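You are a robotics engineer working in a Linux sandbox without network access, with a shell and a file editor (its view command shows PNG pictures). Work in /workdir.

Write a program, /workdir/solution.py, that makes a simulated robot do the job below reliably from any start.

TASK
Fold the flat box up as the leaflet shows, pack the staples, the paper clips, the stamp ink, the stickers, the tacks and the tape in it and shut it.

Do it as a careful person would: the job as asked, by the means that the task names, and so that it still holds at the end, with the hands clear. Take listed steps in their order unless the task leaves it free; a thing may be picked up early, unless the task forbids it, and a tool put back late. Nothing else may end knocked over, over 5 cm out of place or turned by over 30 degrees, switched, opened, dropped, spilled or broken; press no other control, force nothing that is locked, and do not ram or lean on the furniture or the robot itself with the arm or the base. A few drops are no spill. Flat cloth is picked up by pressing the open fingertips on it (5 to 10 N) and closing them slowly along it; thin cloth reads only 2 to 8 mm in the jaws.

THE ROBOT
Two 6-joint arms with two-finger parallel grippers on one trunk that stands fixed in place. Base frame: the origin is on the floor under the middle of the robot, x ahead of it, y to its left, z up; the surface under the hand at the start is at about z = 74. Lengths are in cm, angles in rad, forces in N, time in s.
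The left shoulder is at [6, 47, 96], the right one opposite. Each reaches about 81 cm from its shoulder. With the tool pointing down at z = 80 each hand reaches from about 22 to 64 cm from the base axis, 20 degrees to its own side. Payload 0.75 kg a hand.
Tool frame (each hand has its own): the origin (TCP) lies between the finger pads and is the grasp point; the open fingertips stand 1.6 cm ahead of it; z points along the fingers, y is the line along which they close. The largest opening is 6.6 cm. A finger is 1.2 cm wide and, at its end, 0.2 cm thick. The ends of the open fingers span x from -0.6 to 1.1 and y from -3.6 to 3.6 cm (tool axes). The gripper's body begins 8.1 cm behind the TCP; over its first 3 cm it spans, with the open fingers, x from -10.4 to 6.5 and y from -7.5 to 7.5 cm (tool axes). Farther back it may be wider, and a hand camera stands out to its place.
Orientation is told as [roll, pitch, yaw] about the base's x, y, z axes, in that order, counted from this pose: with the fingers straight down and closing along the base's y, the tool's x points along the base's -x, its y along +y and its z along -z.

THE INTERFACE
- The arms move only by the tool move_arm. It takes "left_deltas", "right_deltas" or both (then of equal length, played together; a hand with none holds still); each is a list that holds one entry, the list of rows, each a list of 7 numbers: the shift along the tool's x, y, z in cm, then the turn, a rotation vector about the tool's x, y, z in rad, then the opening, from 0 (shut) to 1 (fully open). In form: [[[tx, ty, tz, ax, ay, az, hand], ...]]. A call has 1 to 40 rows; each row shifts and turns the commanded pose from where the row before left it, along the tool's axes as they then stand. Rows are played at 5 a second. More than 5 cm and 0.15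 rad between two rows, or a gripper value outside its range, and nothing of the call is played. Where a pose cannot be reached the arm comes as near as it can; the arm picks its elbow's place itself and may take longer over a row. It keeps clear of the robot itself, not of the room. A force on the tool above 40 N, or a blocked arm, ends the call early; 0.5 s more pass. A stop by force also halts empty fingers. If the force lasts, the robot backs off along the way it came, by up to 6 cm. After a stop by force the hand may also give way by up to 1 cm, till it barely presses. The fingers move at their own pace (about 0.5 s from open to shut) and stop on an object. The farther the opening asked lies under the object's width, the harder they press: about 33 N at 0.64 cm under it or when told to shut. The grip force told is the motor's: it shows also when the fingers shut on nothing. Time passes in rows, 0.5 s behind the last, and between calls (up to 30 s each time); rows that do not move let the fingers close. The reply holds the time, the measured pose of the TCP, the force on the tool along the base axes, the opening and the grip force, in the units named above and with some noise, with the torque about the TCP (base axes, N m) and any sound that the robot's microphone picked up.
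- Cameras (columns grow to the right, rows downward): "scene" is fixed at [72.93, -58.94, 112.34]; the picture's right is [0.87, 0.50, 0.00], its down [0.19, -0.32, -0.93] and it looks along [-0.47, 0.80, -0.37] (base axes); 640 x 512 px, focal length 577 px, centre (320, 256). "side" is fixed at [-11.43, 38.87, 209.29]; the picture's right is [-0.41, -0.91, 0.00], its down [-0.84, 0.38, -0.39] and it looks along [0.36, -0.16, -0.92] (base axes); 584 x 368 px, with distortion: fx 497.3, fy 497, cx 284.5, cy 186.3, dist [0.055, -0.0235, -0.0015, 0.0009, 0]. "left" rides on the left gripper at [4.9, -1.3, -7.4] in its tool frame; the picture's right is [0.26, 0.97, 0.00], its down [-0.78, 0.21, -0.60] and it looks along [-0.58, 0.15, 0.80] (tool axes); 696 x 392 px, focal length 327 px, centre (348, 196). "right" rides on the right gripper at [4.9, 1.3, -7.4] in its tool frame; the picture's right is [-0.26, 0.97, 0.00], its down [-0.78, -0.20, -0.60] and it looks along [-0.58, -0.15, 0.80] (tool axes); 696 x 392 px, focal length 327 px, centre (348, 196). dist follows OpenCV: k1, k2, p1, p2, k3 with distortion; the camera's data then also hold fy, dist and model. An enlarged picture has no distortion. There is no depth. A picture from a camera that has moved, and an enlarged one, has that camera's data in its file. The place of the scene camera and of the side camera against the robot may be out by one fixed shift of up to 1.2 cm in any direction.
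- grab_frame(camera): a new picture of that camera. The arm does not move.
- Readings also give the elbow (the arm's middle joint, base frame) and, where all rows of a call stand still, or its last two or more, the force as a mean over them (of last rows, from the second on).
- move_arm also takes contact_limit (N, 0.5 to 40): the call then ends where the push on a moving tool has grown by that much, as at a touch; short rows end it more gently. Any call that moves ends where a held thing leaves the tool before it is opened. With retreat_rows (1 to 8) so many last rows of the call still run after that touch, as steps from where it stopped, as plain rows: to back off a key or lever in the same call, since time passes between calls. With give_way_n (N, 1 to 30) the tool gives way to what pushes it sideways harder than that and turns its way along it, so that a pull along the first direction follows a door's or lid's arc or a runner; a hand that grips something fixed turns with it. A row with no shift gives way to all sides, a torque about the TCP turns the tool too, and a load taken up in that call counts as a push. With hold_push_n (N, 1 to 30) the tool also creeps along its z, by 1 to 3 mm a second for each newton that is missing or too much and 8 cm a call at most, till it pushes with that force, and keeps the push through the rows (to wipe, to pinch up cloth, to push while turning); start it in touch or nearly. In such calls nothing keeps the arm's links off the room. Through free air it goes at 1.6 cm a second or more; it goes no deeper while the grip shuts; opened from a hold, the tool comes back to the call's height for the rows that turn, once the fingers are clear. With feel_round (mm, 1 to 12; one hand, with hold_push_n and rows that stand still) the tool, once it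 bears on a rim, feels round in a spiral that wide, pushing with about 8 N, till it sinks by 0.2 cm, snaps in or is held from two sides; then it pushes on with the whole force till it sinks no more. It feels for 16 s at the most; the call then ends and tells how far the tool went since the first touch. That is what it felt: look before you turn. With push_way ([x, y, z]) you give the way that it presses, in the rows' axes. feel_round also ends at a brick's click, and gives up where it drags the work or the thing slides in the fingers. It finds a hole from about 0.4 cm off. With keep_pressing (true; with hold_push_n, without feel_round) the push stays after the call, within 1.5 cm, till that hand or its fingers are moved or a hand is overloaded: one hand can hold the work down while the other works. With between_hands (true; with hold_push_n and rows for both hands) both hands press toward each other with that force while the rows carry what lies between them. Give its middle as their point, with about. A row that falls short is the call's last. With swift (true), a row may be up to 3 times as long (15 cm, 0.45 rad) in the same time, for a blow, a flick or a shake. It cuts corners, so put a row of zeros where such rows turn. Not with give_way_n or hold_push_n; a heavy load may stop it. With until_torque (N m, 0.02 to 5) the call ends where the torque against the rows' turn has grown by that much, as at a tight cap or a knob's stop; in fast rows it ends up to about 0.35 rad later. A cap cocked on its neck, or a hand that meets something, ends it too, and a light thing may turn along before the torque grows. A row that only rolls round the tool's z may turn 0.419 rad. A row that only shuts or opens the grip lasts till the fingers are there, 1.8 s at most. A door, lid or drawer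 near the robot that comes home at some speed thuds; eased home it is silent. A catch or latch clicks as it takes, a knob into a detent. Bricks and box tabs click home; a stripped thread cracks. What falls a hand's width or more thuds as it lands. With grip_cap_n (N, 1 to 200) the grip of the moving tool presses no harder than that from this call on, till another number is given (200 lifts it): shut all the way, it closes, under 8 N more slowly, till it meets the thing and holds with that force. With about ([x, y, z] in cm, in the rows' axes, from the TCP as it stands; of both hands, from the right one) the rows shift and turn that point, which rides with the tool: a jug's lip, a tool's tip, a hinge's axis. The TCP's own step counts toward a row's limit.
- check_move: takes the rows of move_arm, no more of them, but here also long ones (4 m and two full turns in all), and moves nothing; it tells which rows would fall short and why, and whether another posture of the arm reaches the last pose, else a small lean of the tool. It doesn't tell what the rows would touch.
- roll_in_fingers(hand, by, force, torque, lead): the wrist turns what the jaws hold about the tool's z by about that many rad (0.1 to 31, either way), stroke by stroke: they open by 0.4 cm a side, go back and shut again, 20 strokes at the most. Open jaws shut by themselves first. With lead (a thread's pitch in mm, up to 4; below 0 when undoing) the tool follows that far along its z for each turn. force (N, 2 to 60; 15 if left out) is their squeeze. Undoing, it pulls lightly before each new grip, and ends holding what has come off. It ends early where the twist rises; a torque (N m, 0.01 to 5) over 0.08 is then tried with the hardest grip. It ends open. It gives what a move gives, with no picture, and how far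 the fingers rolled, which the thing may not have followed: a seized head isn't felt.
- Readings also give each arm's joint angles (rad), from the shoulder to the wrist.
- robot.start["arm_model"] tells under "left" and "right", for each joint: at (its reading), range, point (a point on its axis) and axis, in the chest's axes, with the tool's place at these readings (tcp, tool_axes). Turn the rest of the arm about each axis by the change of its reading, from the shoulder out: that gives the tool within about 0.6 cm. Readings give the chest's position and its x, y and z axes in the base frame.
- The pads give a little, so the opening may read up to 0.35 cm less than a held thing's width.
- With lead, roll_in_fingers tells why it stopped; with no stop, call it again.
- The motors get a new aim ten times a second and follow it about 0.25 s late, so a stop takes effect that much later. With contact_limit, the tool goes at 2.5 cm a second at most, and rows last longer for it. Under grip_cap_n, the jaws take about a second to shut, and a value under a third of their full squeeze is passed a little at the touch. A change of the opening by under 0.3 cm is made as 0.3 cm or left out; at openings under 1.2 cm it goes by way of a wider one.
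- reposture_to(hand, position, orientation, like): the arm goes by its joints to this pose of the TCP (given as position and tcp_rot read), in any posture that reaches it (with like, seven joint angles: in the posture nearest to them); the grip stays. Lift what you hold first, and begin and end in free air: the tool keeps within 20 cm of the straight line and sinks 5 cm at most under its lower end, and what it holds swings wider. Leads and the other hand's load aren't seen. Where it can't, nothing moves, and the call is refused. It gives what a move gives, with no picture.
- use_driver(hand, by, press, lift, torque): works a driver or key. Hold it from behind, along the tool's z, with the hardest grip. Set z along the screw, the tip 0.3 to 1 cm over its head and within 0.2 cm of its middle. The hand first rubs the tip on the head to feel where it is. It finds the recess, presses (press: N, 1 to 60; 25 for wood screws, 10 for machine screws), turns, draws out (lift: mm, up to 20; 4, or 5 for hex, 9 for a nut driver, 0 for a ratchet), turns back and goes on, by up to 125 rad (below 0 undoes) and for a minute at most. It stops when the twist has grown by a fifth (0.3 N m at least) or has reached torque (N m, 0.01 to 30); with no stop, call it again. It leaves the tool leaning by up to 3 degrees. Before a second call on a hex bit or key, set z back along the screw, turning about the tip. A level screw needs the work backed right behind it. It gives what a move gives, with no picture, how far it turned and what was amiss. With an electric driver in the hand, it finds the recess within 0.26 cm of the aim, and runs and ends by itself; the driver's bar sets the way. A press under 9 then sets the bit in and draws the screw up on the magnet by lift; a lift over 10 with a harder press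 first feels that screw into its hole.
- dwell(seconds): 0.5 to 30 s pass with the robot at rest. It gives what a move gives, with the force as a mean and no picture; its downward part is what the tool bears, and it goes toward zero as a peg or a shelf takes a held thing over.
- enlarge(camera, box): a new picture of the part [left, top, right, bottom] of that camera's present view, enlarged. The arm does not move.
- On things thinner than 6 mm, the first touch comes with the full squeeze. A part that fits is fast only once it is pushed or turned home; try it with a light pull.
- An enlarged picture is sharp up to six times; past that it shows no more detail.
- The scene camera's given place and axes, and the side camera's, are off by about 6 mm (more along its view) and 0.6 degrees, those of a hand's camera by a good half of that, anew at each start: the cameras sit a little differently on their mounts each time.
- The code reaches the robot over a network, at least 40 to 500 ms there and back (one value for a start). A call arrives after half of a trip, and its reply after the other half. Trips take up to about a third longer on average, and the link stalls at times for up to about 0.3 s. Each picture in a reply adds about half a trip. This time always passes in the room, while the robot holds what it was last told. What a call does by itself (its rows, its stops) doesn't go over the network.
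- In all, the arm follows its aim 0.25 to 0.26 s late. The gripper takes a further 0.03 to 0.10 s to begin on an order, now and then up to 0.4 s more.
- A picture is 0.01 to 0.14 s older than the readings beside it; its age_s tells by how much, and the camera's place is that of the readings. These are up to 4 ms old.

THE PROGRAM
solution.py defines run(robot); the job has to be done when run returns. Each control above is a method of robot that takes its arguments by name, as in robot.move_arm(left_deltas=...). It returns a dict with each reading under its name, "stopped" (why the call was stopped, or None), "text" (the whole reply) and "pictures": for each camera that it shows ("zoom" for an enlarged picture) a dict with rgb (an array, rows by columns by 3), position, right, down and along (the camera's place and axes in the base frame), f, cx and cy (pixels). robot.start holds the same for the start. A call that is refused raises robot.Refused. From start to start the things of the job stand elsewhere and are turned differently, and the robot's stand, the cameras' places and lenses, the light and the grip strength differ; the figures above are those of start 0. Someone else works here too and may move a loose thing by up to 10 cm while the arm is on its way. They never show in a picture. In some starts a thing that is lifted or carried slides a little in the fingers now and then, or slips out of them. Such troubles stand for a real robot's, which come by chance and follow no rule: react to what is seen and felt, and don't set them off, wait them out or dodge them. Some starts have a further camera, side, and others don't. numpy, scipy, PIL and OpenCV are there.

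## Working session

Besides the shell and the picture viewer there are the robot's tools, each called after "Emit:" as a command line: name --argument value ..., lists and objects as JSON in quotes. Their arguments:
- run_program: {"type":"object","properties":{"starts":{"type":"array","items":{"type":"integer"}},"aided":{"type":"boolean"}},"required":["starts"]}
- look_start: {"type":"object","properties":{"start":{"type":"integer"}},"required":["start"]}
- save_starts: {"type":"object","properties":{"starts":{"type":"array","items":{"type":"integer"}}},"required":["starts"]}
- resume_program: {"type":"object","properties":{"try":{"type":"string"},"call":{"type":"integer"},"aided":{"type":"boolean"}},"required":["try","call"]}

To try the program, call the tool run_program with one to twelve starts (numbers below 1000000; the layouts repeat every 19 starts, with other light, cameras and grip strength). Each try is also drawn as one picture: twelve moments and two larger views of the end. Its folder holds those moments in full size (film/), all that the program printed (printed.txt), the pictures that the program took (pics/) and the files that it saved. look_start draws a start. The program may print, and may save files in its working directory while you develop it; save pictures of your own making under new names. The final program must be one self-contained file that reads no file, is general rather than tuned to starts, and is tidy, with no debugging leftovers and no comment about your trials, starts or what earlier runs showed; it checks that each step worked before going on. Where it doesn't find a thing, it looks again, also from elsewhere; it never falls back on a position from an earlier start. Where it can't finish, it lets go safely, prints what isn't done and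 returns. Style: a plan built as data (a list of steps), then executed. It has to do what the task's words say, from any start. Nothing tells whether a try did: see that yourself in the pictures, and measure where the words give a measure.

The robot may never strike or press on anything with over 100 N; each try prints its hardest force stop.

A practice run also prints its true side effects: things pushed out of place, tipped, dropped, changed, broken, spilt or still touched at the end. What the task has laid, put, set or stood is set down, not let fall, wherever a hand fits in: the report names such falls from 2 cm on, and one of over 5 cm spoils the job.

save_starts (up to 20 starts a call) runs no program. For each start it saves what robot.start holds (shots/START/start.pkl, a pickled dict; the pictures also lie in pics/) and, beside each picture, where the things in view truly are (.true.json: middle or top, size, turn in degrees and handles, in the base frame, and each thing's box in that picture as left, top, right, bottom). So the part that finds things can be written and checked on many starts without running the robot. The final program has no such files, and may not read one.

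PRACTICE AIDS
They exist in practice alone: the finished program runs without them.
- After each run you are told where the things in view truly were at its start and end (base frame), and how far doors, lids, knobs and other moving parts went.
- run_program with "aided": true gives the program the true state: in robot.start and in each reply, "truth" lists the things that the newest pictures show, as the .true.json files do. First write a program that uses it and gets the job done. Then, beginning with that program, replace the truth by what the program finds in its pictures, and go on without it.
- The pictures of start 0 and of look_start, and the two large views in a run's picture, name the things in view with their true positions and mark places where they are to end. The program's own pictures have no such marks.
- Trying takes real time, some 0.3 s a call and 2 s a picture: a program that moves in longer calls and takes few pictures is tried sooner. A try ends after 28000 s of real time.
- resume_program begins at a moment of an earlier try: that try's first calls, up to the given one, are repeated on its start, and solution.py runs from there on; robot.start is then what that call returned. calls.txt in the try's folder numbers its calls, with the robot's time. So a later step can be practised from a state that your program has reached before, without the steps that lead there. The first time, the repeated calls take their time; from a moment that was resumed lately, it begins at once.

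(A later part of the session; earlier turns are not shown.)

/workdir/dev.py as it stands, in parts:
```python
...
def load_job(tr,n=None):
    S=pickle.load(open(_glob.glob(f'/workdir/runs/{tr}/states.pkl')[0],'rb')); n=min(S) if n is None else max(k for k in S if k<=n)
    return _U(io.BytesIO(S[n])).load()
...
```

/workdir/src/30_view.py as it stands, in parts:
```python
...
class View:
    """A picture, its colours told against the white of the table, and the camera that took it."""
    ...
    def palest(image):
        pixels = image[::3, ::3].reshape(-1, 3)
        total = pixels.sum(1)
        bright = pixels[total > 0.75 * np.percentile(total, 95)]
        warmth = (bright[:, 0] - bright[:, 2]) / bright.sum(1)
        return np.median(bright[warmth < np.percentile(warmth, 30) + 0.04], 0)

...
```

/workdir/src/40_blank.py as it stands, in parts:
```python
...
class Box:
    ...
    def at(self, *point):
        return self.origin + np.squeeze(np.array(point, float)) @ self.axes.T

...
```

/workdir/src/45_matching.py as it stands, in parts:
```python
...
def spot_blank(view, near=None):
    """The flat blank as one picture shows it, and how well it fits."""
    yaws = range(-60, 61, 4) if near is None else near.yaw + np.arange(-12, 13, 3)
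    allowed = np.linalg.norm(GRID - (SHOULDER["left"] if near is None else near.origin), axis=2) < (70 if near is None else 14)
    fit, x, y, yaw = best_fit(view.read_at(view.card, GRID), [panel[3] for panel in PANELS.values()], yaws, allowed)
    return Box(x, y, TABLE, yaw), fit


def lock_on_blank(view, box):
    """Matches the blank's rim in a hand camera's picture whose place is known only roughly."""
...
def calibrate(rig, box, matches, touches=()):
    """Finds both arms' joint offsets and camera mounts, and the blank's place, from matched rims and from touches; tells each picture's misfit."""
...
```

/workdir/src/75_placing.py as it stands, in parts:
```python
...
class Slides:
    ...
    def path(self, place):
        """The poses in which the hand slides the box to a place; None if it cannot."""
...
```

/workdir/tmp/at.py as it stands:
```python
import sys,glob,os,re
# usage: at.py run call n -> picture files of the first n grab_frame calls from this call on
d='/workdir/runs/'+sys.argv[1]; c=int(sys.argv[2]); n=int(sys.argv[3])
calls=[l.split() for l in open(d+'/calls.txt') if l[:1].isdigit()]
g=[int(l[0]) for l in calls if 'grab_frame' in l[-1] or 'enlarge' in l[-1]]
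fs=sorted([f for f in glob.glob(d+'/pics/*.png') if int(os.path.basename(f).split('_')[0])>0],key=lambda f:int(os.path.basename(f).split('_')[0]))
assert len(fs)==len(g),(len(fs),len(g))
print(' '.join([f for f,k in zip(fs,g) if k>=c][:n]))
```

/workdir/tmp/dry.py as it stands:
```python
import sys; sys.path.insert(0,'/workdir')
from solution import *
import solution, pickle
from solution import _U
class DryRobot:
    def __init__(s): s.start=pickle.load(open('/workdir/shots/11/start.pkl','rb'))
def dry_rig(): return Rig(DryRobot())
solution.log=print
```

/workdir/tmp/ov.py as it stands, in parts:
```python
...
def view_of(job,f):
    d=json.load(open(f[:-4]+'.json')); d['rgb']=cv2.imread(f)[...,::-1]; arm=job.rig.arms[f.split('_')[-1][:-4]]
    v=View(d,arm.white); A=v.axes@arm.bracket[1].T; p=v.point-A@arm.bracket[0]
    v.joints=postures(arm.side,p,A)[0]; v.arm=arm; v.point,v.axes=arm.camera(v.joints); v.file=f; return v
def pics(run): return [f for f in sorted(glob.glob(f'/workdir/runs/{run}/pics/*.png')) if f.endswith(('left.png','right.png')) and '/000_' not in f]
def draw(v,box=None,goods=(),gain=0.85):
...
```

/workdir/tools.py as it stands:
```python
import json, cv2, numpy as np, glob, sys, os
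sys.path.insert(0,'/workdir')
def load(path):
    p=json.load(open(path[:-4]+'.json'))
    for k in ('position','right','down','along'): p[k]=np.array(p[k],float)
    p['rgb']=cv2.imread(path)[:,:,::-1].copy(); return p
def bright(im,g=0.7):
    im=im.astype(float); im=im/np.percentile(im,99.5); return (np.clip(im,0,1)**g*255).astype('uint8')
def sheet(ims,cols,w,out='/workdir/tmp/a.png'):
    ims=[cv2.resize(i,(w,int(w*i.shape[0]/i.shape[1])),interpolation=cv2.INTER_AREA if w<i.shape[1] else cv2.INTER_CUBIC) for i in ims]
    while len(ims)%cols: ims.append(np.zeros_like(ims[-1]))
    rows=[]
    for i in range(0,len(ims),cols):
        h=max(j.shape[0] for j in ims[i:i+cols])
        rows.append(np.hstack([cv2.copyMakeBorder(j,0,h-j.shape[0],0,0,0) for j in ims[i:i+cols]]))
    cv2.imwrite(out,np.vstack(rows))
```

View /workdir/tmp/o.png

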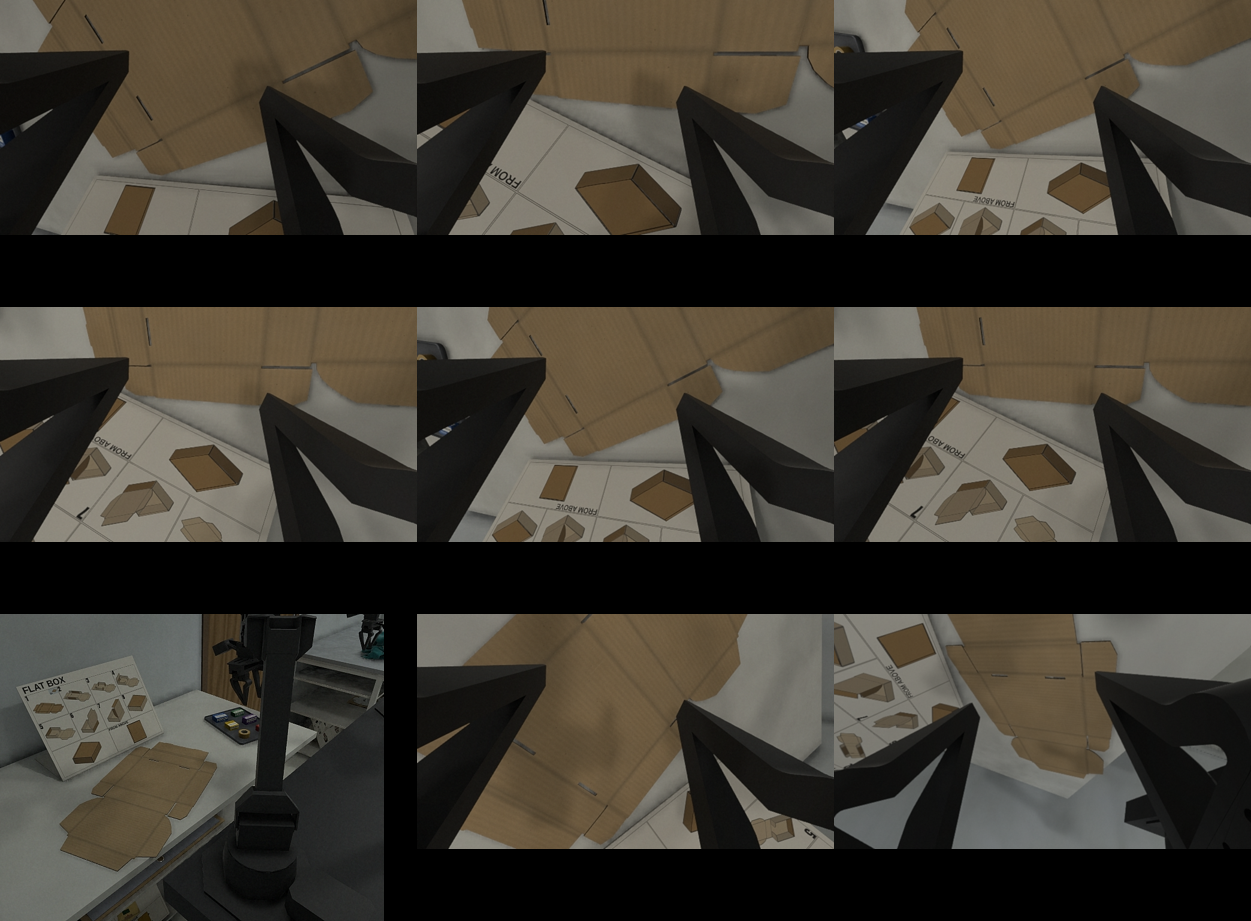

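```bash
cd /workdir && ls tmp/*.py | head -80; sed -n 140,330p src/80_steps.py
```

```text
tmp/at.py
tmp/bench.py
tmp/calfit.py
tmp/col.py
tmp/dry.py
tmp/e.py
tmp/e1.py
tmp/edge.py
tmp/fitk.py
tmp/g2.py
tmp/gall.py
tmp/gs.py
tmp/gt.py
tmp/gv.py
tmp/lay.py
tmp/lf.py
tmp/old_folding.py
tmp/ov.py
tmp/sg.py
tmp/sh.py
tmp/sheet.py
tmp/sim.py
tmp/sv.py
tmp/t1.py
tmp/t2.py
tmp/t3.py
tmp/t4.py
tmp/t5.py
tmp/t7.py
tmp/tp.py
tmp/tp2.py
        for ahead in (max(50 ** 2 - beside ** 2, 30 ** 2) ** 0.5, 24):
            point = np.array([shoulder[0] + ahead, shoulder[1] + beside, job.box.origin[2]])
            with suppress(Trouble):
                touch(job.left, job.box, by_tip(point, rot(Z, np.degrees(np.arctan2(beside, ahead))) @ DOWN))
                job.room.widen_table([point])


class Raise(Step):
    """Creases a flap and leaves it standing."""

    tries = 9
    FLAPS = {  # A place on the crease, the way out, the width; the angle that is enough, and how far it is bent for that.
        "left side": ((-10.15, 0), (-1, 0), 5.35, 83, 154),
        "right side": ((10.15, 0), (1, 0), 5.35, 83, 154),
        "inner wall": ((0, -14.65), (0, -1), 5.15, 10, 40),
        "left lid wing": ((-9.7, 23), (-1, 0), 4.55, 87, 164),
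        "right lid wing": ((9.7, 23), (1, 0), 4.55, 87, 164),
        "lid flap": ((0, 30.45), (0, 1), 4.5, 50, 106),
    }

    def __init__(self, flap):
        self.name, self.flap = f"raise the {flap}", flap
        *self.shape, self.enough, self.to = self.FLAPS[flap]

    def angle(self, box):
        return box.bend[self.flap] if box.bend[self.flap] > 12 else 0

    def needs(self, box):
        return [("left", [Flap(box, *self.shape, sense).key_poses(self.angle(box)) for sense in (1, -1)])]

    def look(self, job):
        inspect(job.left, job.box, [self.flap], [self.flap] * self.touched)

    def done(self, job):
        return job.box.bend[self.flap] >= self.enough

    def attempt(self, job):
        box, arm, angle = job.box, job.left, self.angle(job.box)
        flap = min((Flap(box, *self.shape, sense) for sense in (1, -1)), key=lambda flap: arm.effort(flap.key_poses(angle)))
        hinge = flap.hinge.copy()
        box.loosen({self.flap: 0.8 * self.to + 5})
        flap.name,flap.hinge0=self.flap,hinge.copy() #dev
        arm.begin(flap.key_poses(angle), SPAN, box.above)
        if angle > self.enough - 12:
            self.to += 5
        reached = lever(arm, flap, angle, 0.4) if angle < 30 else fold(arm, flap, angle, 0.4, self.to)
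        box.origin = box.at((flap.hinge - hinge) * [1, 1, 0])
        box.bend[self.flap] = max(rest_after(reached or 0), angle)


class TurnEar(Step):
    """An ear has to be nearly square to its side: one that overhangs the next wall jams it."""

    def __init__(self, hand, end):
        self.ear, self.side, self.signs = f"{hand} {end} ear", f"{hand} side", (HANDED[hand], -1 if end == "front" else 1)
        self.name = f"turn in the {self.ear}"

    def key_poses(self, box, sense):
        over, back = ear_paths(box, *self.signs, sense)
        return over[::3] + back[-1:]

    def needs(self, box):
        return [("left", [self.key_poses(box, sense) for sense in (1, -1)])]

    def look(self, job):
        inspect(job.left, job.box, [self.ear], [self.ear, self.side], 0.35 if self.done(job) else 0.13)

    def done(self, job):
        return job.box.bend[self.ear] > 78 - 4 * max(self.tried - 1, 0)

    def attempt(self, job):
        box, arm = job.box, job.left
        over, back = ear_paths(box, *self.signs, min((1, -1), key=lambda sense: arm.effort(self.key_poses(box, sense))))
        wide = SPAN if box.bend[self.ear] < 30 else 4.5
        arm.begin(over, wide, box.above)
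        pinch(arm, over[0], wide)
        box.loosen({self.ear: 115})
        arm.move(*over[1:], turn=0.147)
        arm.hold(4)
        say('bent',arm,box) #dev
        arm.move(*back, turn=0.147)
        arm.grip(3.0)
        box.bend[self.ear] = 86


class RaiseFrontWall(Step):
    """The left hand holds the box down while the right one creases the front wall."""

    name = "raise the front wall"
    PANELS = ["front wall", "wall top", "inner wall"]

    @staticmethod
    def lifts(box):
        return [lift_path(box, u, sense) for u in (-7, -2, 3) for sense in (-1, 1)]

    def needs(self, box):
        return [("left", [[on_floor(box, 0, 3.5, -X)]]), ("right", [path[1::4] for path in self.lifts(box)])]

    def look(self, job):
        inspect(job.left, job.box, ["front wall"], self.PANELS * self.touched, 0.2)

    def done(self, job):
        return job.box.bend["front wall"] > 28

    @staticmethod
    def hold_box(job):
        pose = on_floor(job.box, 0, 3.5, -X)
        job.left.begin([pose], SPAN, job.above)
        hold_down(job.left, pose, 20)
        job.left.push = Arm.push

    def attempt(self, job):
        box, right = job.box, job.right
        *path, back, off, away = roomiest(right, box, self.lifts(box))
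        self.hold_box(job)
        right.begin(path, 0, box.above)
        right.move(path[0])
        right.settle()
        box.loosen({"front wall": 65, "wall top": 12})
        right.move(*path[1:3], step=1.5)
        say('under',right,box) #dev
        right.move(*path[3:6], step=1.5)
        say('half',right,box) #dev
        right.move(*path[6:], step=1.5)
        right.hold(2)
        say('up',right,box) #dev
        right.move(back, off, away)
        box.bend["front wall"] = 45
        right.park(box.above)


class CreaseWallTop(Step):
    """The inner wall hangs on two creases, and only the outer one gives by itself: the other one is bent between the fingers."""

    name = "crease the top of the front wall"
    PANELS = ["wall top", "inner wall"]

    @staticmethod
    def key_poses(box, sense):
        (hold,), over, _ = crease_paths(box, sense)
        return [backed(hold, 7.5), hold, over[-1]]

    def needs(self, box):
        return [("left", [self.key_poses(box, sense) for sense in (1, -1)])]

    def look(self, job):
        inspect(job.left, job.box, ["front wall", "inner wall"], ["front wall", *self.PANELS] * self.touched, 0.2)

    def done(self, job):
        return self.touched and job.box.bend["wall top"] + job.box.bend["inner wall"] > 48

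    def attempt(self, job):
        box, arm = job.box, job.left
        sense = min((1, -1), key=lambda k: arm.effort(self.key_poses(box, k)))
        (hold,), over, back = crease_paths(box, sense)
        job.rig.box=box #dev
        arm.begin(self.key_poses(box, sense), 3.0, box.above)
        arm.move(backed(hold[:2], 7.5), hold[:2])
        arm.settle()
        pinch(arm, hold, 3.0)
        box.loosen({"wall top": 80})
        say('hold',arm,box) #dev
        arm.insist(over)
        arm.hold(2)
        say('held',arm,box) #dev
        arm.move(*back)
        arm.grip(3.0)
        arm.move(backed(back[-1][:2], 7))
        say('off',arm,box) #dev
        box.bend.update({"front wall": 42, "wall top": 44, "inner wall": 20})


class RollInnerWall(RaiseFrontWall):
    """The left hand holds the box down while the right one rolls the inner wall over the ears; then the left one presses it shut."""

    name = "roll the inner wall over the ears"

    def needs(self, box):
        return [("left", [[on_floor(box, 0, 3.5, -X)]]), ("right", [roll_path(box)[::5]]), ("left", [wipe_path(box)[1::4]])]

    def done(self, job):
        return job.rig.clicks > 0 and job.box.bend["front wall"] > 75

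    def attempt(self, job):
        box, left, right = job.box, job.left, job.right
        roll = roll_path(box)
        job.rig.box=box #dev
        box.loosen(dict(zip(self.PANELS, (92, 95, 110))))
        self.hold_box(job)
        right.begin(roll, roll[0][2], box.above)
        right.move(roll[0])
```

```bash
cd /workdir && cat src/20_arm.py; cat src/90_run.py
```

```text
# ---------------------------------------------------------------- moving an arm

PARKED = {"left": np.array([32.0, 40.0, 104.0]), "right": np.array([30.0, -36.0, 100.0])}
DETOURS = ((0.1, 0), (0.2, 0), (0.25, 0.15), (0.4, 0.2), (0.1, -0.2), (0.55, 0.4))


class Trouble(Exception):
    """A step did not work out."""


class Arm:
    """One arm, moved in true coordinates: joint offsets, sag and friction are made up for."""

    push = (np.zeros(3), 0.0)
    beyond = np.zeros(3)
    squeeze = 200
    white = None
    carrying = False

    def __init__(self, rig, side):
        self.rig, self.side = rig, side
        self.offset = np.zeros(6)
        self.mount = np.zeros(6)
        self.trim = self.sure_trim = np.zeros(6)
        self.way = np.zeros(6)
        self.opening = SPAN
        self.adrift = True
        self.aim = self.read()
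        self.goal = self.joints()
        self.lens, (point, axes) = View(rig.last["pictures"][side]), self.aim
        self.bracket = axes.T @ (self.lens.point - point), axes.T @ self.lens.axes

    def reading(self, name):
        return self.rig.last[f"{self.side}_{name}"]

    def read(self):
        axes = Rotation.from_euler("xyz", self.reading("tcp_rot")).as_matrix() @ DOWN
        return np.array(self.reading("position"), float), axes

    def joints(self):
        return np.delete(np.array(self.reading("joint angles"), float), 2) + self.offset

    def pose(self):
        return forward(self.side, self.joints())

    def lag(self, q, way):
        """How far the joints stay behind their aim, under gravity and friction."""
        point, _, elbow, wrist = links(self.side, q)
        out = [np.hypot(*(p - SHOULDER[self.side])[:2]) for p in (elbow, wrist, point)]
        load = 0.105 * out[0] + 0.08 * out[1] + 0.035 * out[2]
        sag = np.array([0, 2.3 * load, 5, 0, 0, 0])
        friction = np.array([5, 5 + 1.05 * load, 8, 3, 2.5, 5])
        return (way * friction - sag) / 1000 - self.trim

    def strain(self, q):
        """How far beyond their place the joints must aim for a finger to push as it should."""
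        force, across = self.push
        if not np.any(force):
            return np.zeros(6)
        return force @ tip_jacobian(self.side, q, across) / 100 / STIFFNESS

    def aims(self, joint_path, openings):
        """What the controller must aim at (point, axes, opening) to take the arm through these true joint angles."""
        aims = []
        for q, opening in zip(joint_path, openings):
            self.way = np.clip(self.way + (q - self.goal) / 0.002, -1, 1)
            aim = q - self.offset + self.lag(q, self.way) + self.strain(q)
            aims.append((*forward(self.side, np.clip(aim, LOWEST + 0.003, HIGHEST - 0.003)), opening))
            self.goal, self.opening = q, opening
        return aims

    def rows(self, aims):
        """The rows that lead through aims, and for each row the number of the aim that it leads to."""
        rows, numbers = [], []
        for number, (point, axes, opening) in enumerate(aims):
            shift, turn = point - self.aim[0], turn_of(self.aim[1].T @ axes)
            parts = int(max(np.linalg.norm(shift) / 4.9, np.linalg.norm(turn) / 0.148)) + 1
            for part in range(parts):
                now = self.aim[1] @ spin(turn * part / parts)
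                rows.append([*map(float, now.T @ shift / parts), *map(float, turn / parts), float(np.clip(opening / SPAN, 0, 1))])
                numbers.append(number)
            self.aim = point, axes
        return rows, numbers

    def track(self, poses, step, turn, start=None):
        """Joint angles and openings along straight lines through poses (point, axes[, opening])."""
        q, opening = self.goal if start is None else start, self.opening
        point, axes = forward(self.side, q)
        path, openings = [], []
        for pose in poses:
            wide = pose[2] if len(pose) > 2 else opening
            shift, twist = pose[0] - point, turn_of(axes.T @ pose[1])
            parts = int(max(np.linalg.norm(shift) / step, np.linalg.norm(twist) / turn) - 1e-6) + 1
            share = 0.0
            while share < 1 - 1e-6:
                before = q
                for stride in min(1 / parts, 1 - share) * np.array([1, 0.5, 0.25, 0.1]):
                    q = eased_posture(self.side, point + (share + stride) * shift, axes @ spin((share + stride) * twist), before)
                    if q is None or abs(q[3] - before[3]) < 0.22:
                        break
                share += stride
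                if not within_limits(q) or np.abs(q - before).max() > 1.2:
                    raise Trouble(f"the {self.side} hand cannot reach {np.round(pose[0])}")
                path.append(q)
                openings.append(opening + share * (wide - opening))
            point, axes, opening = pose[0], pose[1], wide
        return path, openings

    def play(self, path, openings, **options):
        self.squeeze = options.pop("grip_cap_n", self.squeeze)
        self.rig.play({self: self.aims(path, openings)}, grip_cap_n=self.squeeze, **options)

    def move(self, *poses, step=2.5, turn=0.11, **options):
        self.play(*self.track(poses, step, turn), **options)

    def insist(self, poses, **options):
        """Goes through poses against a load, aiming each time by as much beyond as the hand has stayed behind."""
        for pose in poses:
            self.move((pose[0] + self.beyond, *pose[1:]), **options)
            self.beyond = np.clip(self.beyond + 0.8 * (pose[0] - self.pose()[0]), -2, 2)
            if VERBOSE: say(f'{self.side[0]}{np.round(self.beyond,1)}',self,self.rig.box) #dev

    def swing(self, q, opening=None, **options):
        """Goes to joint angles by the straight way in joint space."""
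        opening = self.opening if opening is None else opening
        path, last = [], forward(self.side, self.goal)
        for share in np.linspace(0, 1, 121)[1:]:
            here = self.goal + share * (q - self.goal)
            point, axes = forward(self.side, here)
            if share == 1 or np.linalg.norm(point - last[0]) > 3.2 or np.linalg.norm(turn_of(last[1].T @ axes)) > 0.105:
                path.append(here)
                last = point, axes
        self.play(path, [opening] * len(path), **options)

    def posture_for(self, poses):
        """The joint angles at the first pose from which all the others can be passed through, or None."""
        found = []
        for q in postures(self.side, *poses[0][:2]):
            try:
                path = self.track(poses, 4.0, 0.2, q)[0]
            except Trouble:
                continue
            if all(within_limits(p, 0.09) for p in path):
                found.append(q)
        return max(found, key=lambda q: q[4]) if found else None

    def effort(self, poses):
        """How far the joints have to turn to begin a path, and how cramped it is; infinite if it cannot be followed."""
        q = self.posture_for(poses)
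        room = self.rig.room.clearance(np.concatenate([hull(pose) for pose in poses]), False).min()
        return np.inf if q is None else np.abs(q - self.goal).max() + 10 * (q[4] < 0) + 3 * max(1.5 - room, 0)

    def travel(self, q, floor, opening=None):
        """Swings to joint angles above a height, by a higher way where the straight one passes too near something."""
        def margin(route):
            hands = np.array([hull(forward(self.side, a + share * (b - a))) for a, b in zip([self.goal, *route], route)
                              for share in np.linspace(0.1, 0.9, 9)])
            return min(self.rig.room.clearance(hands).min() - 0.5, hands[..., 2].min() - floor + 3)

        self.rise(floor)
        self.beyond = Arm.beyond
        middle, home = (self.goal + q) / 2, postures(self.side, PARKED[self.side], DOWN)[0]
        ways = [middle + change for change in np.array([(0, -lift, tuck, 0, 0, 0) for lift, tuck in DETOURS])]
        routes = [[q], *[[way, q] for way in (*ways, home) if within_limits(way, 0.05)]]
        for stop in max(routes, key=lambda route: min(margin(route), 0)):
            try:
                self.swing(stop, opening, grip_cap_n=self.squeeze if opening is None else 200)
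            except Trouble:
                if self.rig.last["stopped"]:
                    raise
                self.aim = self.aims([stop], [self.opening])[0][:2]  # The controller has lost its way where the wrist is straight.
                self.rezero()
        if self.adrift:
            self.rezero()

    def begin(self, poses, opening, floor):
        """Goes over at a safe height to above the first pose of a path."""
        q = self.posture_for(from_above(poses, floor))
        if q is None:
            raise Trouble(f"the {self.side} hand cannot work at {np.round(poses[0][0])}")
        self.travel(q, floor, opening)

    def easiest(self, paths):
        """Of several paths that do the same, the one that the joints follow best."""
        return min(paths, key=self.effort)

    def park(self, floor=TABLE + 14):
        home = postures(self.side, PARKED[self.side], DOWN)[0]
        if np.abs(home - self.goal).max() > 0.1:
            self.travel(home, floor, SPAN)

    def rise(self, height):
        """Goes straight up, and turns more upright on the way if the wrist needs that."""
        point, axes = forward(self.side, self.goal)
        if height - point[2] < 0.5:
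            return
        ways = []
        for share in (0, 0.5, 1):
            with suppress(Trouble):
                ways = ways or self.track([(np.r_[point[:2], height], spin(share * np.cross(Z, axes[:, 2])) @ axes)], 2.5, 0.11)
        if not ways:
            raise Trouble(f"the {self.side} hand cannot rise from {np.round(point)}")
        self.play(*ways)

    def shift(self, by, **options):
        point, axes = forward(self.side, self.goal)
        self.move((point + by, axes), **options)

    def grip(self, opening, **options):
        self.play([self.goal], [opening], **options)

    def hold(self, seconds):
        self.rig.note(self.rig.robot.dwell(seconds=seconds))

    def miss(self):
        return self.pose()[0] - forward(self.side, self.goal)[0]

    def settle(self, tolerance=0.12, tries=3):
        """In free air: corrects the aim until the hand is where it should be."""
        for _ in range(tries):
            wanted = self.goal - self.joints()
            if np.linalg.norm(self.miss()) < tolerance and np.abs(wanted).max() < 0.012:
                break
            self.trim = self.trim - np.clip(wanted, -0.03, 0.03)
            self.sure_trim = self.sure_trim if self.adrift else self.trim
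            self.way = np.where(np.abs(wanted) > 0.003, np.sign(wanted), self.way)
            self.play([self.goal], [self.opening])

    def anchor(self):
        """After a stop the controller aims so that the arm stays where it has got to."""
        q = self.joints()
        self.aim, self.adrift = forward(self.side, q - self.offset + self.lag(q, 0)), True

    def resync(self):
        self.goal, self.way = self.joints(), np.zeros(6)
        self.anchor()

    def rezero(self):
        """In free air: tells the controller outright where the aim is, and in which posture."""
        turned = Rotation.from_matrix(self.aim[1] @ DOWN).as_euler("xyz")
        if self.rig.last['t']>20: log(f'{{drift {self.side} {self.miss()}}}',end=' ') #dev
        self.rig.last = self.rig.robot.reposture_to(hand=self.side, position=self.aim[0].tolist(), orientation=turned.tolist(),
                                                    like=np.insert(self.goal - self.offset, 2, 0).tolist())
        self.adrift, self.trim = False, self.sure_trim

    def picture(self):
        """The hand camera's picture with the joint readings at which it was taken."""
        view = View(self.rig.robot.grab_frame(camera=self.side)["pictures"][self.side], self.white)
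        self.white, view.arm, view.joints = view.white, self, self.joints() - self.offset
        view.point, view.axes = self.camera(view.joints)
        return view

    def camera(self, joints, offset=None, mount=None):
        offset = self.offset if offset is None else offset
        mount = self.mount if mount is None else mount
        point, axes = forward(self.side, joints + offset)
        place, turned = self.bracket
        return point + axes @ (place + mount[:3]), axes @ spin(mount[3:]) @ turned

    def unhidden(self, q, points):
        """Which points neither the open fingers nor the bench hide from the hand's camera."""
        point, axes = forward(self.side, q)
        eye = self.bracket[0]
        rays, free = (points - point) @ axes - eye, self.rig.room.in_sight(point + axes @ eye, points)
        for x in (1.5, -1.0):
            crossing = eye + rays * (x - eye[0]) / np.minimum(rays[:, :1], -1e-3)
            free &= (crossing[:, 2] > 1.9) | (np.abs(crossing[:, 1]) < 3.0)
        return free


class Rig:
    """The robot, its newest readings and its two arms."""

    def __init__(self, robot):
        self.robot, self.last, self.room, self.clicks = robot, robot.start, Room(), 0
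        self.left, self.right = Arm(self, "left"), Arm(self, "right")
        self.arms = {"left": self.left, "right": self.right}

    def note(self, reply):
        self.last = reply
        self.clicks += sum(line.count("click") for line in reply["text"].splitlines() if line.startswith("heard"))

    def play(self, aims, slips=0, **options):
        """Takes one arm or both through their aims. Card that leaves the jaws is no reason to stop."""
        rows, numbers = zip(*[arm.rows(own) for arm, own in aims.items()])
        count = max(map(len, rows))
        rows = [own + [[0.0] * 6 + [own[-1][6]]] * (count - len(own)) for own in rows]
        for first in range(0, count, 40):
            self.note(self.robot.move_arm(**{f"{arm.side}_deltas": [own[first:first + 40]] for arm, own in zip(aims, rows)}, **options))
            text = self.last["text"]
            if self.last["stopped"] or "out of reach" in text:
                slipped = re.search(r"row (\d+).*left the tool", text)
                if slipped and slips < 6 and not any(arm.carrying for arm in aims):
                    row = first + int(slipped[1]) - 1
                    rest = {arm: [(*arm.aim, arm.opening)] for arm in self.arms.values()}
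                    rest.update({arm: aims[arm][own[min(row, len(own) - 1)]:] for arm, own in zip(aims, numbers)})
                    for arm in rest:
                        log(f"{{{arm.side} read-aim {arm.read()[0]-rest[arm][0][0]} F {arm.reading('contact_force')}}}",end=' ') #dev
                        arm.anchor()
                    self.play(rest, slips + 1, **options)
                    return
                for arm in self.arms.values() if self.last["stopped"] else aims:
                    arm.resync()
                raise Trouble(f"the {' or '.join(arm.side for arm in aims)} hand was stopped on its way")


# ---------------------------------------------------------------- the plan

def make_plan():
    return [
        FindBlank(),
        FindSurroundings(),
        FeelHeight(),
        FeelTable(),
        Raise("right side"),
        Raise("left side"),
        TurnEar("left", "front"),
        TurnEar("left", "back"),
        TurnEar("right", "back"),
        TurnEar("right", "front"),
        Raise("inner wall"),
        RaiseFrontWall(),
        CreaseWallTop(),
        RollInnerWall(),
        ClickTabs(),
        Raise("left lid wing"),
        Raise("right lid wing"),
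        Raise("lid flap"),
        *[Pack(good) for good in GOODS],
        Raise("left lid wing"),
        Raise("right lid wing"),
        StandLid(),
        ShutLid(),
    ]


def carry_out(job, steps):
    """Tries the first of the steps until it is seen to be done; tells what stands in its way, or None."""
    step, slides, margin, trouble = steps[0], 0, 0.8, "it did not come about"
    while True:
        try:
            step.look(job)
            report(job,step) #dev
            if step.done(job):
                return None
            if step.tried >= step.tries:
                return trouble
            move = slides < 3 and step.needs(job.box) and better_place(job.rig, job.box, steps, margin)
            if job.box:
                job.box.views = ()
            if move:
                slides += 1
                job.right.park(job.above)
                slide(job.left, job.box, move, job.goods.values())
                continue
            step.touched = True
            step.attempt(job)
        except Exception as error:  # Whatever has gone wrong, the hands let go and the step is looked at anew.
            trouble, margin = str(error), margin + 1
            print(f"Trying to {step.name}: {trouble}.")
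            log('\n  !! TROUBLE',trouble if isinstance(error,Trouble) else traceback.format_exc()) #dev
            job.let_go()
            if job.box:
                job.box.views = ()
            if step.tried >= step.tries:
                return trouble
        step.tried, slides = step.tried + 1, 0


def run(robot):
    job, plan = Job(robot), make_plan()
    for index, step in enumerate(plan):
        trouble = carry_out(job, plan[index:])
        if trouble:
            print(f"Could not {step.name}: {trouble}. Not done: {'; '.join(later.name for later in plan[index:])}.")
            break
        print(f"Done at {job.rig.last['t']:.0f} s: {step.name}.")
    else:
        print("The box is folded, packed and shut.")
    job.let_go()
```

```bash
cd /workdir && cat tmp/sv.py | head -40; cat tmp/ov.py | head -40; cat runs/130_start108/pics/114_left.json; sed -n 88,104p runs/130_start108/calls.txt
```

```text
import sys; sys.path.insert(0,'/workdir/tmp')
from dry import *
from tools import *
def mkview(rgb,focal,centre,cam,joints=None):
    v=View(dict(rgb=rgb,position=cam[0],right=cam[1][:,0],down=cam[1][:,1],along=cam[1][:,2],f=focal[0],cx=centre[0]+0.5,cy=centre[1]+0.5)); v.joints=joints; return v
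def survey(d):
    S=pickle.load(open(glob.glob(f'/workdir/runs/{d}/survey.pkl')[0],'rb'))
    S['V']=[mkview(r,f,c,cam,j) for s,r,f,c,j,cam in S['views']]
    for v,w in zip(S['V'],S['views']): v.side=w[0]
    b=Box(0,0,0,0); b.__dict__.update(S['box']); S['b']=b
    return S
if __name__=='__main__':
    S=survey(sys.argv[1]); ims=[]
    for v in S['V']:
        im=bright(v.rgb[:,:,::-1]).copy()
        for p in v.project(S['b'].at(RIM)): cv2.circle(im,(int(round(p[0])),int(round(p[1]))),1,(0,255,0),-1)
        ims.append(im)
    sheet(ims,4,420)
import sys; sys.path[:0]=['/workdir','/workdir/tmp']
from solution import *
import solution, json, glob
from tools import sheet
solution.log=lambda *a,**k:print(*a,**k)
def view_of(job,f):
    d=json.load(open(f[:-4]+'.json')); d['rgb']=cv2.imread(f)[...,::-1]; arm=job.rig.arms[f.split('_')[-1][:-4]]
    v=View(d,arm.white); A=v.axes@arm.bracket[1].T; p=v.point-A@arm.bracket[0]
    v.joints=postures(arm.side,p,A)[0]; v.arm=arm; v.point,v.axes=arm.camera(v.joints); v.file=f; return v
def pics(run): return [f for f in sorted(glob.glob(f'/workdir/runs/{run}/pics/*.png')) if f.endswith(('left.png','right.png')) and '/000_' not in f]
def draw(v,box=None,goods=(),gain=0.85):
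    im=np.ascontiguousarray(np.uint8(np.clip(v.colour[...,::-1]*gain*255,0,255)))
    if box is not None:
        for P in box.panels(): cv2.polylines(im,[np.int32(v.project(P[v.ahead(P)])*8)],True,(255,120,0),1,cv2.LINE_AA,3)
        _,pts,px,n=skyline(v,box.edges())
        if len(px):
            ok,out=card_ends(v,px,n,3); inner,outer=v.sample(v.card,px+np.array([-4,4])[:,None,None]*n)
            for p,o,i,u in zip(px,ok,inner,outer): cv2.circle(im,tuple(np.int32(p)),2,(0,255,0) if o else (0,0,255) if i<-0.5 or u>0.5 else (0,255,255),-1)
    for g in goods: cv2.polylines(im,[cv2.convexHull(np.int32(v.project(g.corners())*8))],True,(255,255,0),1,cv2.LINE_AA,3)
    cv2.putText(im,v.file.split('/')[-1],(5,20),0,0.6,(0,0,255),2); return im
{"position": [53.84, 43.55, 93.91], "right": [0.2324, 0.9301, -0.2846], "down": [0.9108, -0.1053, 0.3992], "along": [0.3412, -0.3519, -0.8716], "f": 327.3, "cx": 348.0, "cy": 196.0, "age_s": 0.036}88 144.0 s move_arm
89 145.0 s move_arm
90 146.1 s move_arm
91 147.6 s move_arm
92 151.6 s move_arm
93 151.8 s grab_frame
94 154.1 s move_arm
95 154.3 s grab_frame
96 156.7 s move_arm
97 156.8 s grab_frame
98 159.2 s move_arm
99 159.4 s grab_frame
100 162.0 s move_arm
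101 162.2 s grab_frame
102 164.7 s move_arm
103 164.9 s grab_frame
104 167.9 s move_arm
```

```bash
cd /workdir && cat > tmp/q1.py <<'E'
import sys; sys.path[:0]=['/workdir/tmp']
from ov import *
import subprocess
job=load_job('130_start108',90)[0]; box=job.box
fs=subprocess.check_output(['python3','/workdir/tmp/at.py','130_start108','90','6']).decode().split()
V=[view_of(job,f) for f in fs]
print(job.left.white,[View.palest(cv2.GaussianBlur(np.float32(cv2.imread(f)[...,::-1]),(0,0),0.8)) for f in fs])
ims=[]
for v in V[:3]:
    ims.append(draw(v,box)); ims.append(cv2.cvtColor(np.uint8((v.card+1)*127),cv2.COLOR_GRAY2BGR))
sheet(ims,2,640)
E
python3 tmp/q1.py; grep -n "def sheet" -A12 tmp/../tools.py
```

```text
[117.21 115.48 107.05] [array([115.85, 112.92, 104.01], dtype=float32), array([126.54, 123.51, 113.38], dtype=float32), array([131.34, 128.38, 118.86], dtype=float32), array([133.44, 129.34, 118.53], dtype=float32), array([128.72, 125.85, 116.54], dtype=float32), array([124.24, 120.31, 110.24], dtype=float32)]
9:def sheet(ims,cols,w,out='/workdir/tmp/a.png'):
10-    ims=[cv2.resize(i,(w,int(w*i.shape[0]/i.shape[1])),interpolation=cv2.INTER_AREA if w<i.shape[1] else cv2.INTER_CUBIC) for i in ims]
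11-    while len(ims)%cols: ims.append(np.zeros_like(ims[-1]))
12-    rows=[]
13-    for i in range(0,len(ims),cols):
14-        h=max(j.shape[0] for j in ims[i:i+cols])
15-        rows.append(np.hstack([cv2.copyMakeBorder(j,0,h-j.shape[0],0,0,0) for j in ims[i:i+cols]]))
16-    cv2.imwrite(out,np.vstack(rows))
```

View /workdir/tmp/a.png

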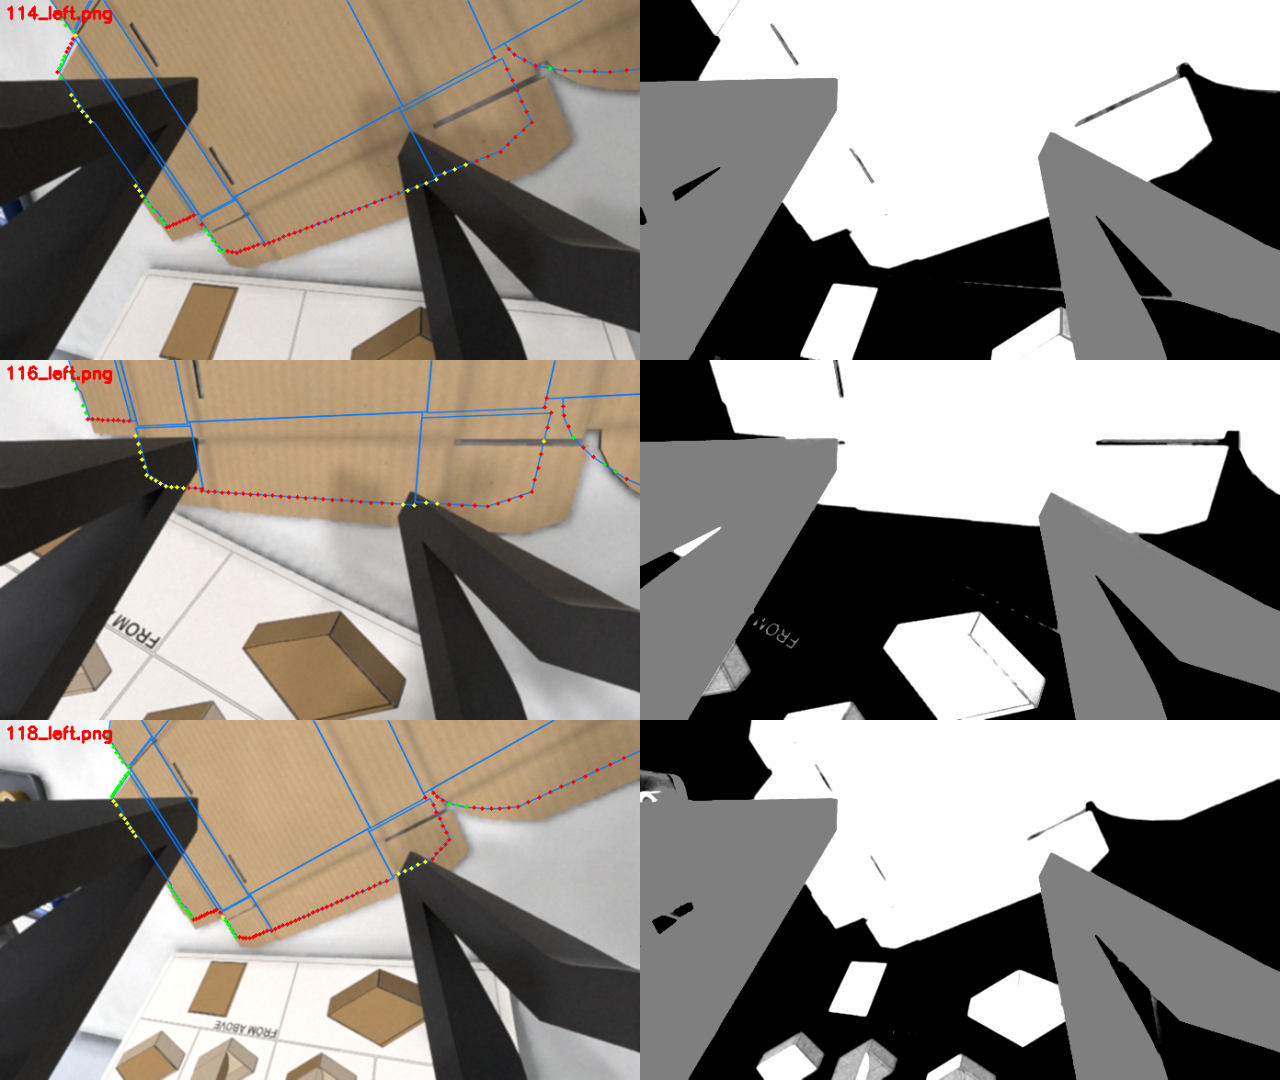

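```bash
cd /workdir && cat > tmp/q1.py <<'E'
import sys; sys.path[:0]=['/workdir/tmp']
from ov import *
import subprocess
job,plan,idx,K,T=load_job('130_start108',90); box=job.box
print(T['flat box']); print(job.left.offset,job.left.mount,job.right.offset,job.right.mount,box.origin)
P=pics('130_start108')
V=[view_of(job,f) for f in P[:22]]
for v in V: print(v.file[-14:],v.joints,v.point)
ims=[draw(v,box) for v in V[2:14]]
sheet(ims,3,480)
E
python3 tmp/q1.py; ls runs/130_start108; cat runs/130_start108/printed.txt | head
```

```text
{'name': 'flat box', 'centre': [52.2, 32.0, 74.2], 'size': [20.3, 17.3, 0.3], 'yaw': 21.0, 'tilt': 0, 'foot_top_z': [74.0, 74.3]}
[-0.07 -0.01 -0.    0.09  0.06 -0.05] [ 0.03  1.75 -0.15 -0.    0.    0.  ] [ 0.   -0.   -0.01  0.03  0.03 -0.01] [-0.2   0.39 -0.58  0.   -0.   -0.  ] [50.91 32.77 74.3 ]
s/003_left.png [ 0.55 -0.14  1.66  0.18  1.89  0.59] [ 24.67  32.1  118.96]
/007_right.png [0.87 0.28 1.14 0.25 1.93 0.94] [ 25.26 -12.11 118.4 ]
s/012_left.png [ 0.61  0.65  1.14 -0.41  1.8  -0.02] [ 44.32  29.23 102.4 ]
s/014_left.png [-0.24  0.5   1.02  0.29  1.9   0.9 ] [ 48.06  53.55 112.82]
s/017_left.png [ 0.39 -0.64  2.54 -0.32  0.73  1.51] [ 23.92  38.41 101.94]
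s/019_left.png [ 0.77  1.05  0.43 -0.57  1.73  2.7 ] [55.39 10.26 96.68]
s/022_left.png [-0.02  0.93  0.36  0.18  1.95 -2.03] [ 63.07  52.89 104.65]
s/024_left.png [-0.9  -0.1   2.19  0.51  1.   -2.71] [ 28.16  73.19 100.2 ]
/028_right.png [ 1.05  0.66  1.04 -0.29  1.03 -0.37] [ 35.43  -2.85 100.  ]
/031_right.png [ 1.05  0.95  0.67 -0.31  1.09 -0.37] [38.19  1.47 94.93]
/033_right.png [ 0.9   1.06  0.3   0.03  1.28 -1.11] [45.75 -0.88 99.51]
/035_right.png [ 0.81  0.99  0.61  0.1   1.04 -1.23] [49.66 -4.11 94.6 ]
/038_right.png [ 0.77  0.71  0.98  0.12  0.96 -1.3 ] [48.51 -9.16 98.98]
/040_right.png [ 1.04  0.78  0.79 -0.02  1.06  1.  ] [ 31.83   7.55 102.36]
s/044_left.png [ 0.63  0.79  0.44 -0.47  1.67  1.03] [ 51.76  19.87 109.75]
s/047_left.png [ 0.17  0.36  1.34 -0.01  0.99 -0.13] [ 52.03  42.74 105.24]
s/049_left.png [-0.16  0.44  1.03  0.28  1.41 -0.96] [ 53.14  57.78 110.68]
/053_right.png [ 0.77  0.1   1.46 -0.03  1.57  0.78] [ 29.26 -18.14 113.88]
s/114_left.png [ 0.04  0.86  0.92  0.23  1.63 -0.51] [54.31 47.79 94.32]
s/116_left.png [ 0.01  0.9   0.89  0.34  1.44 -0.05] [56.42 45.68 93.35]
s/118_left.png [-0.04  0.77  0.81  0.22  1.84 -0.51] [ 53.16  51.96 102.64]
s/120_left.png [-0.04  0.71  0.95  0.33  1.57 -0.05] [ 53.58  48.37 101.5 ]
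calls.txt
film
film.png
log.txt
pics
printed.txt
solution.py
states.pkl
Trying to raise the right side: the box is not seen clearly.
Trying to raise the right side: the box is not seen clearly.
Trying to raise the right side: the box is not seen clearly.
Trying to raise the right side: the box is not seen clearly.
Trying to raise the right side: the box is not seen clearly.
Trying to raise the right side: the box is not seen clearly.
Trying to raise the right side: the box is not seen clearly.
Trying to raise the right side: the box is not seen clearly.
Trying to raise the right side: the box is not seen clearly.
Trying to raise the right side: the box is not seen clearly.
```

View /workdir/tmp/a.png

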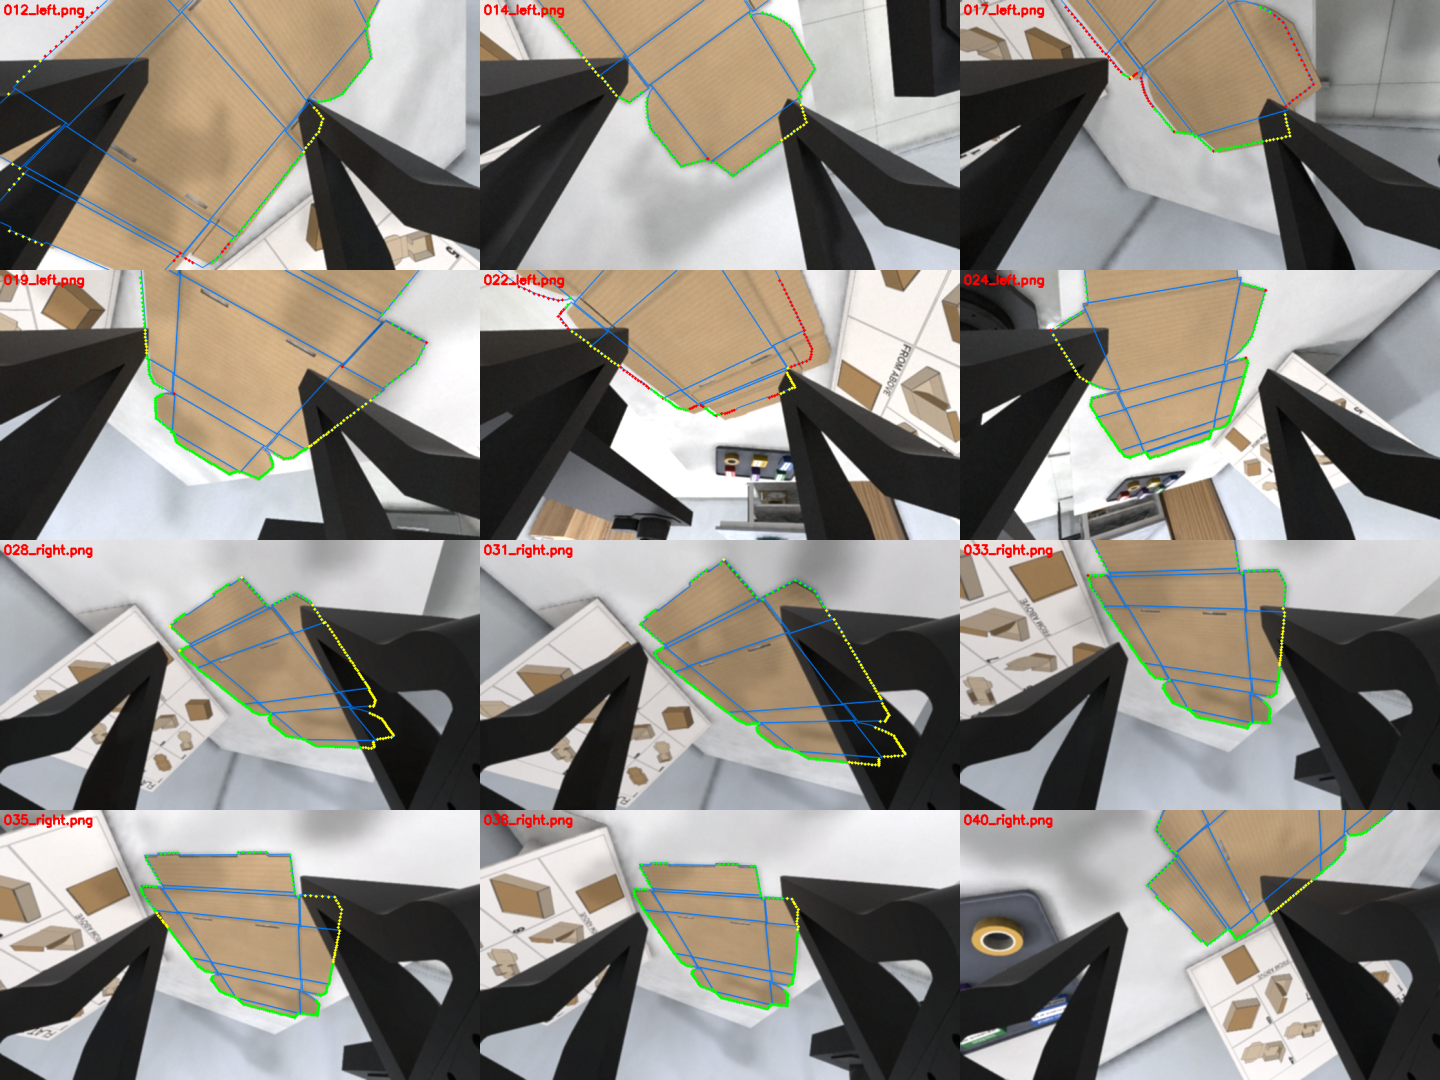

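```bash
cd /workdir && cat > tmp/q2.py <<'E'
import sys; sys.path[:0]=['/workdir/tmp']
from ov import *
run=sys.argv[1]
job,plan,idx,K,T=load_job(run,90); 
for a in (job.left,job.right): a.offset=np.zeros(6); a.mount=np.zeros(6); a.white=None
P=pics(run)
def vo(f):
    v=view_of(job,f); v.arm.white=v.white; return v
V=[vo(f) for f in P[:2]]
d=json.load(open(glob.glob(f'/workdir/runs/{run}/pics/00[5-9]_scene.json')[0])); d['rgb']=cv2.imread(glob.glob(f'/workdir/runs/{run}/pics/00[5-9]_scene.png')[0])[...,::-1]
for v in V+[View(d)]: b,f=spot_blank(v); print(b.origin,b.yaw,f)
box,fit=max(map(spot_blank,[*V,View(d)]),key=lambda f:f[1])
matches=[]; ims=[]
for f in P[2:14]:
    view=vo(f); b,fit=spot_blank(view,box); rim=lock_on_blank(view,b)
    im=draw(view,b)
    for p in rim[1]: cv2.circle(im,tuple(np.int32(p)),3,(255,0,255),-1)
    ims.append(im)
    if len(rim[0])>25:
        matches.append((view,rim)); m=calibrate(job.rig,box,matches)
    print(f[-13:],b.origin,b.yaw,round(fit,2),len(rim[0]),m,view.arm.offset,view.arm.mount[:3],box.origin)
sheet(ims[:6],2,696)
E
python3 tmp/q2.py 130_start108
```

```text
[56. 32. 74.] 20 0.6922435
[48.  2. 74.] -20 0.09011988
[53. 31. 74.] 20 0.9193709
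/012_left.png [54. 32. 74.] 17 0.53 86 [0.14] [-0.    0.    0.    0.04  0.03 -0.03] [ 0.01  0.   -0.02] [50.96 30.28 73.99]
/014_left.png [52. 31. 74.] 17.318864583128843 0.42 101 [0.21 0.23] [ 0.    0.   -0.    0.06  0.05  0.01] [-0.14  0.54  0.16] [50.71 30.88 74.04]
/017_left.png [51. 31. 74.] 19.378826964438613 0.42 105 [0.21 0.22 0.25] [0.   0.   0.   0.07 0.05 0.02] [-0.3   0.51  0.19] [50.74 30.89 73.99]
/019_left.png [50. 32. 74.] 19.953083566511513 0.74 152 [0.22 0.21 0.32 0.32] [-0.   -0.01  0.    0.07  0.04  0.  ] [-0.4   0.67  0.45] [50.83 30.58 73.88]
/022_left.png [52. 29. 74.] 19.301331242167926 0.49 103 [1.23 0.95 0.95 1.02 1.58] [-0.   -0.01 -0.01  0.06  0.07  0.01] [-0.45  0.66  0.16] [50.87 30.8  74.86]
/024_left.png [49. 29. 74.] 17.182446495723806 0.77 199 [2.85 1.25 1.14 1.64 5.04 1.54] [-0.   -0.01 -0.02  0.09  0.07  0.  ] [-0.18  0.8   0.75] [50.6  29.7  73.94]
028_right.png [54. 34. 74.] 22.45843248463293 0.75 149 [2.83 1.25 1.12 1.63 5.09 1.54 0.15] [-0.01 -0.01  0.    0.04  0.01 -0.05] [ 0.23 -0.   -0.12] [51.5  32.25 73.94]
031_right.png [52. 33. 74.] 22.645457083011006 0.69 149 [2.82 1.26 1.11 1.63 5.13 1.53 0.23 0.25] [-0.01 -0.    0.    0.03  0.02 -0.03] [ 0.67 -0.   -0.27] [51.38 31.9  73.94]
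033_right.png [52. 33. 74.] 22.17415221434872 0.83 182 [2.79 1.27 1.09 1.63 5.19 1.52 0.27 0.29 0.21] [-0.01 -0.   -0.01  0.03  0.03 -0.04] [ 0.34  0.32 -0.27] [51.39 31.97 73.96]
035_right.png [51. 33. 74.] 22.185364643614115 0.85 179 [2.78 1.28 1.08 1.63 5.23 1.51 0.26 0.28 0.27 0.26] [-0.01 -0.   -0.01  0.03  0.04 -0.04] [ 0.42  0.43 -0.25] [51.36 31.89 73.97]
038_right.png [51. 33. 74.] 22.058640004610734 0.87 202 [2.75 1.3  1.07 1.62 5.33 1.49 0.27 0.3  0.29 0.2  0.32] [-0.01  0.   -0.02  0.03  0.04 -0.03] [ 0.44  0.48 -0.34] [51.35 31.9  73.97]
040_right.png [52. 33. 74.] 21.975578824945043 0.42 92 [2.7  1.33 1.04 1.63 5.46 1.47 0.24 0.34 0.36 0.21 0.35 0.4 ] [-0.01  0.01 -0.01  0.03  0.03 -0.03] [ 0.25  0.24 -0.78] [51.35 32.01 74.02]
```

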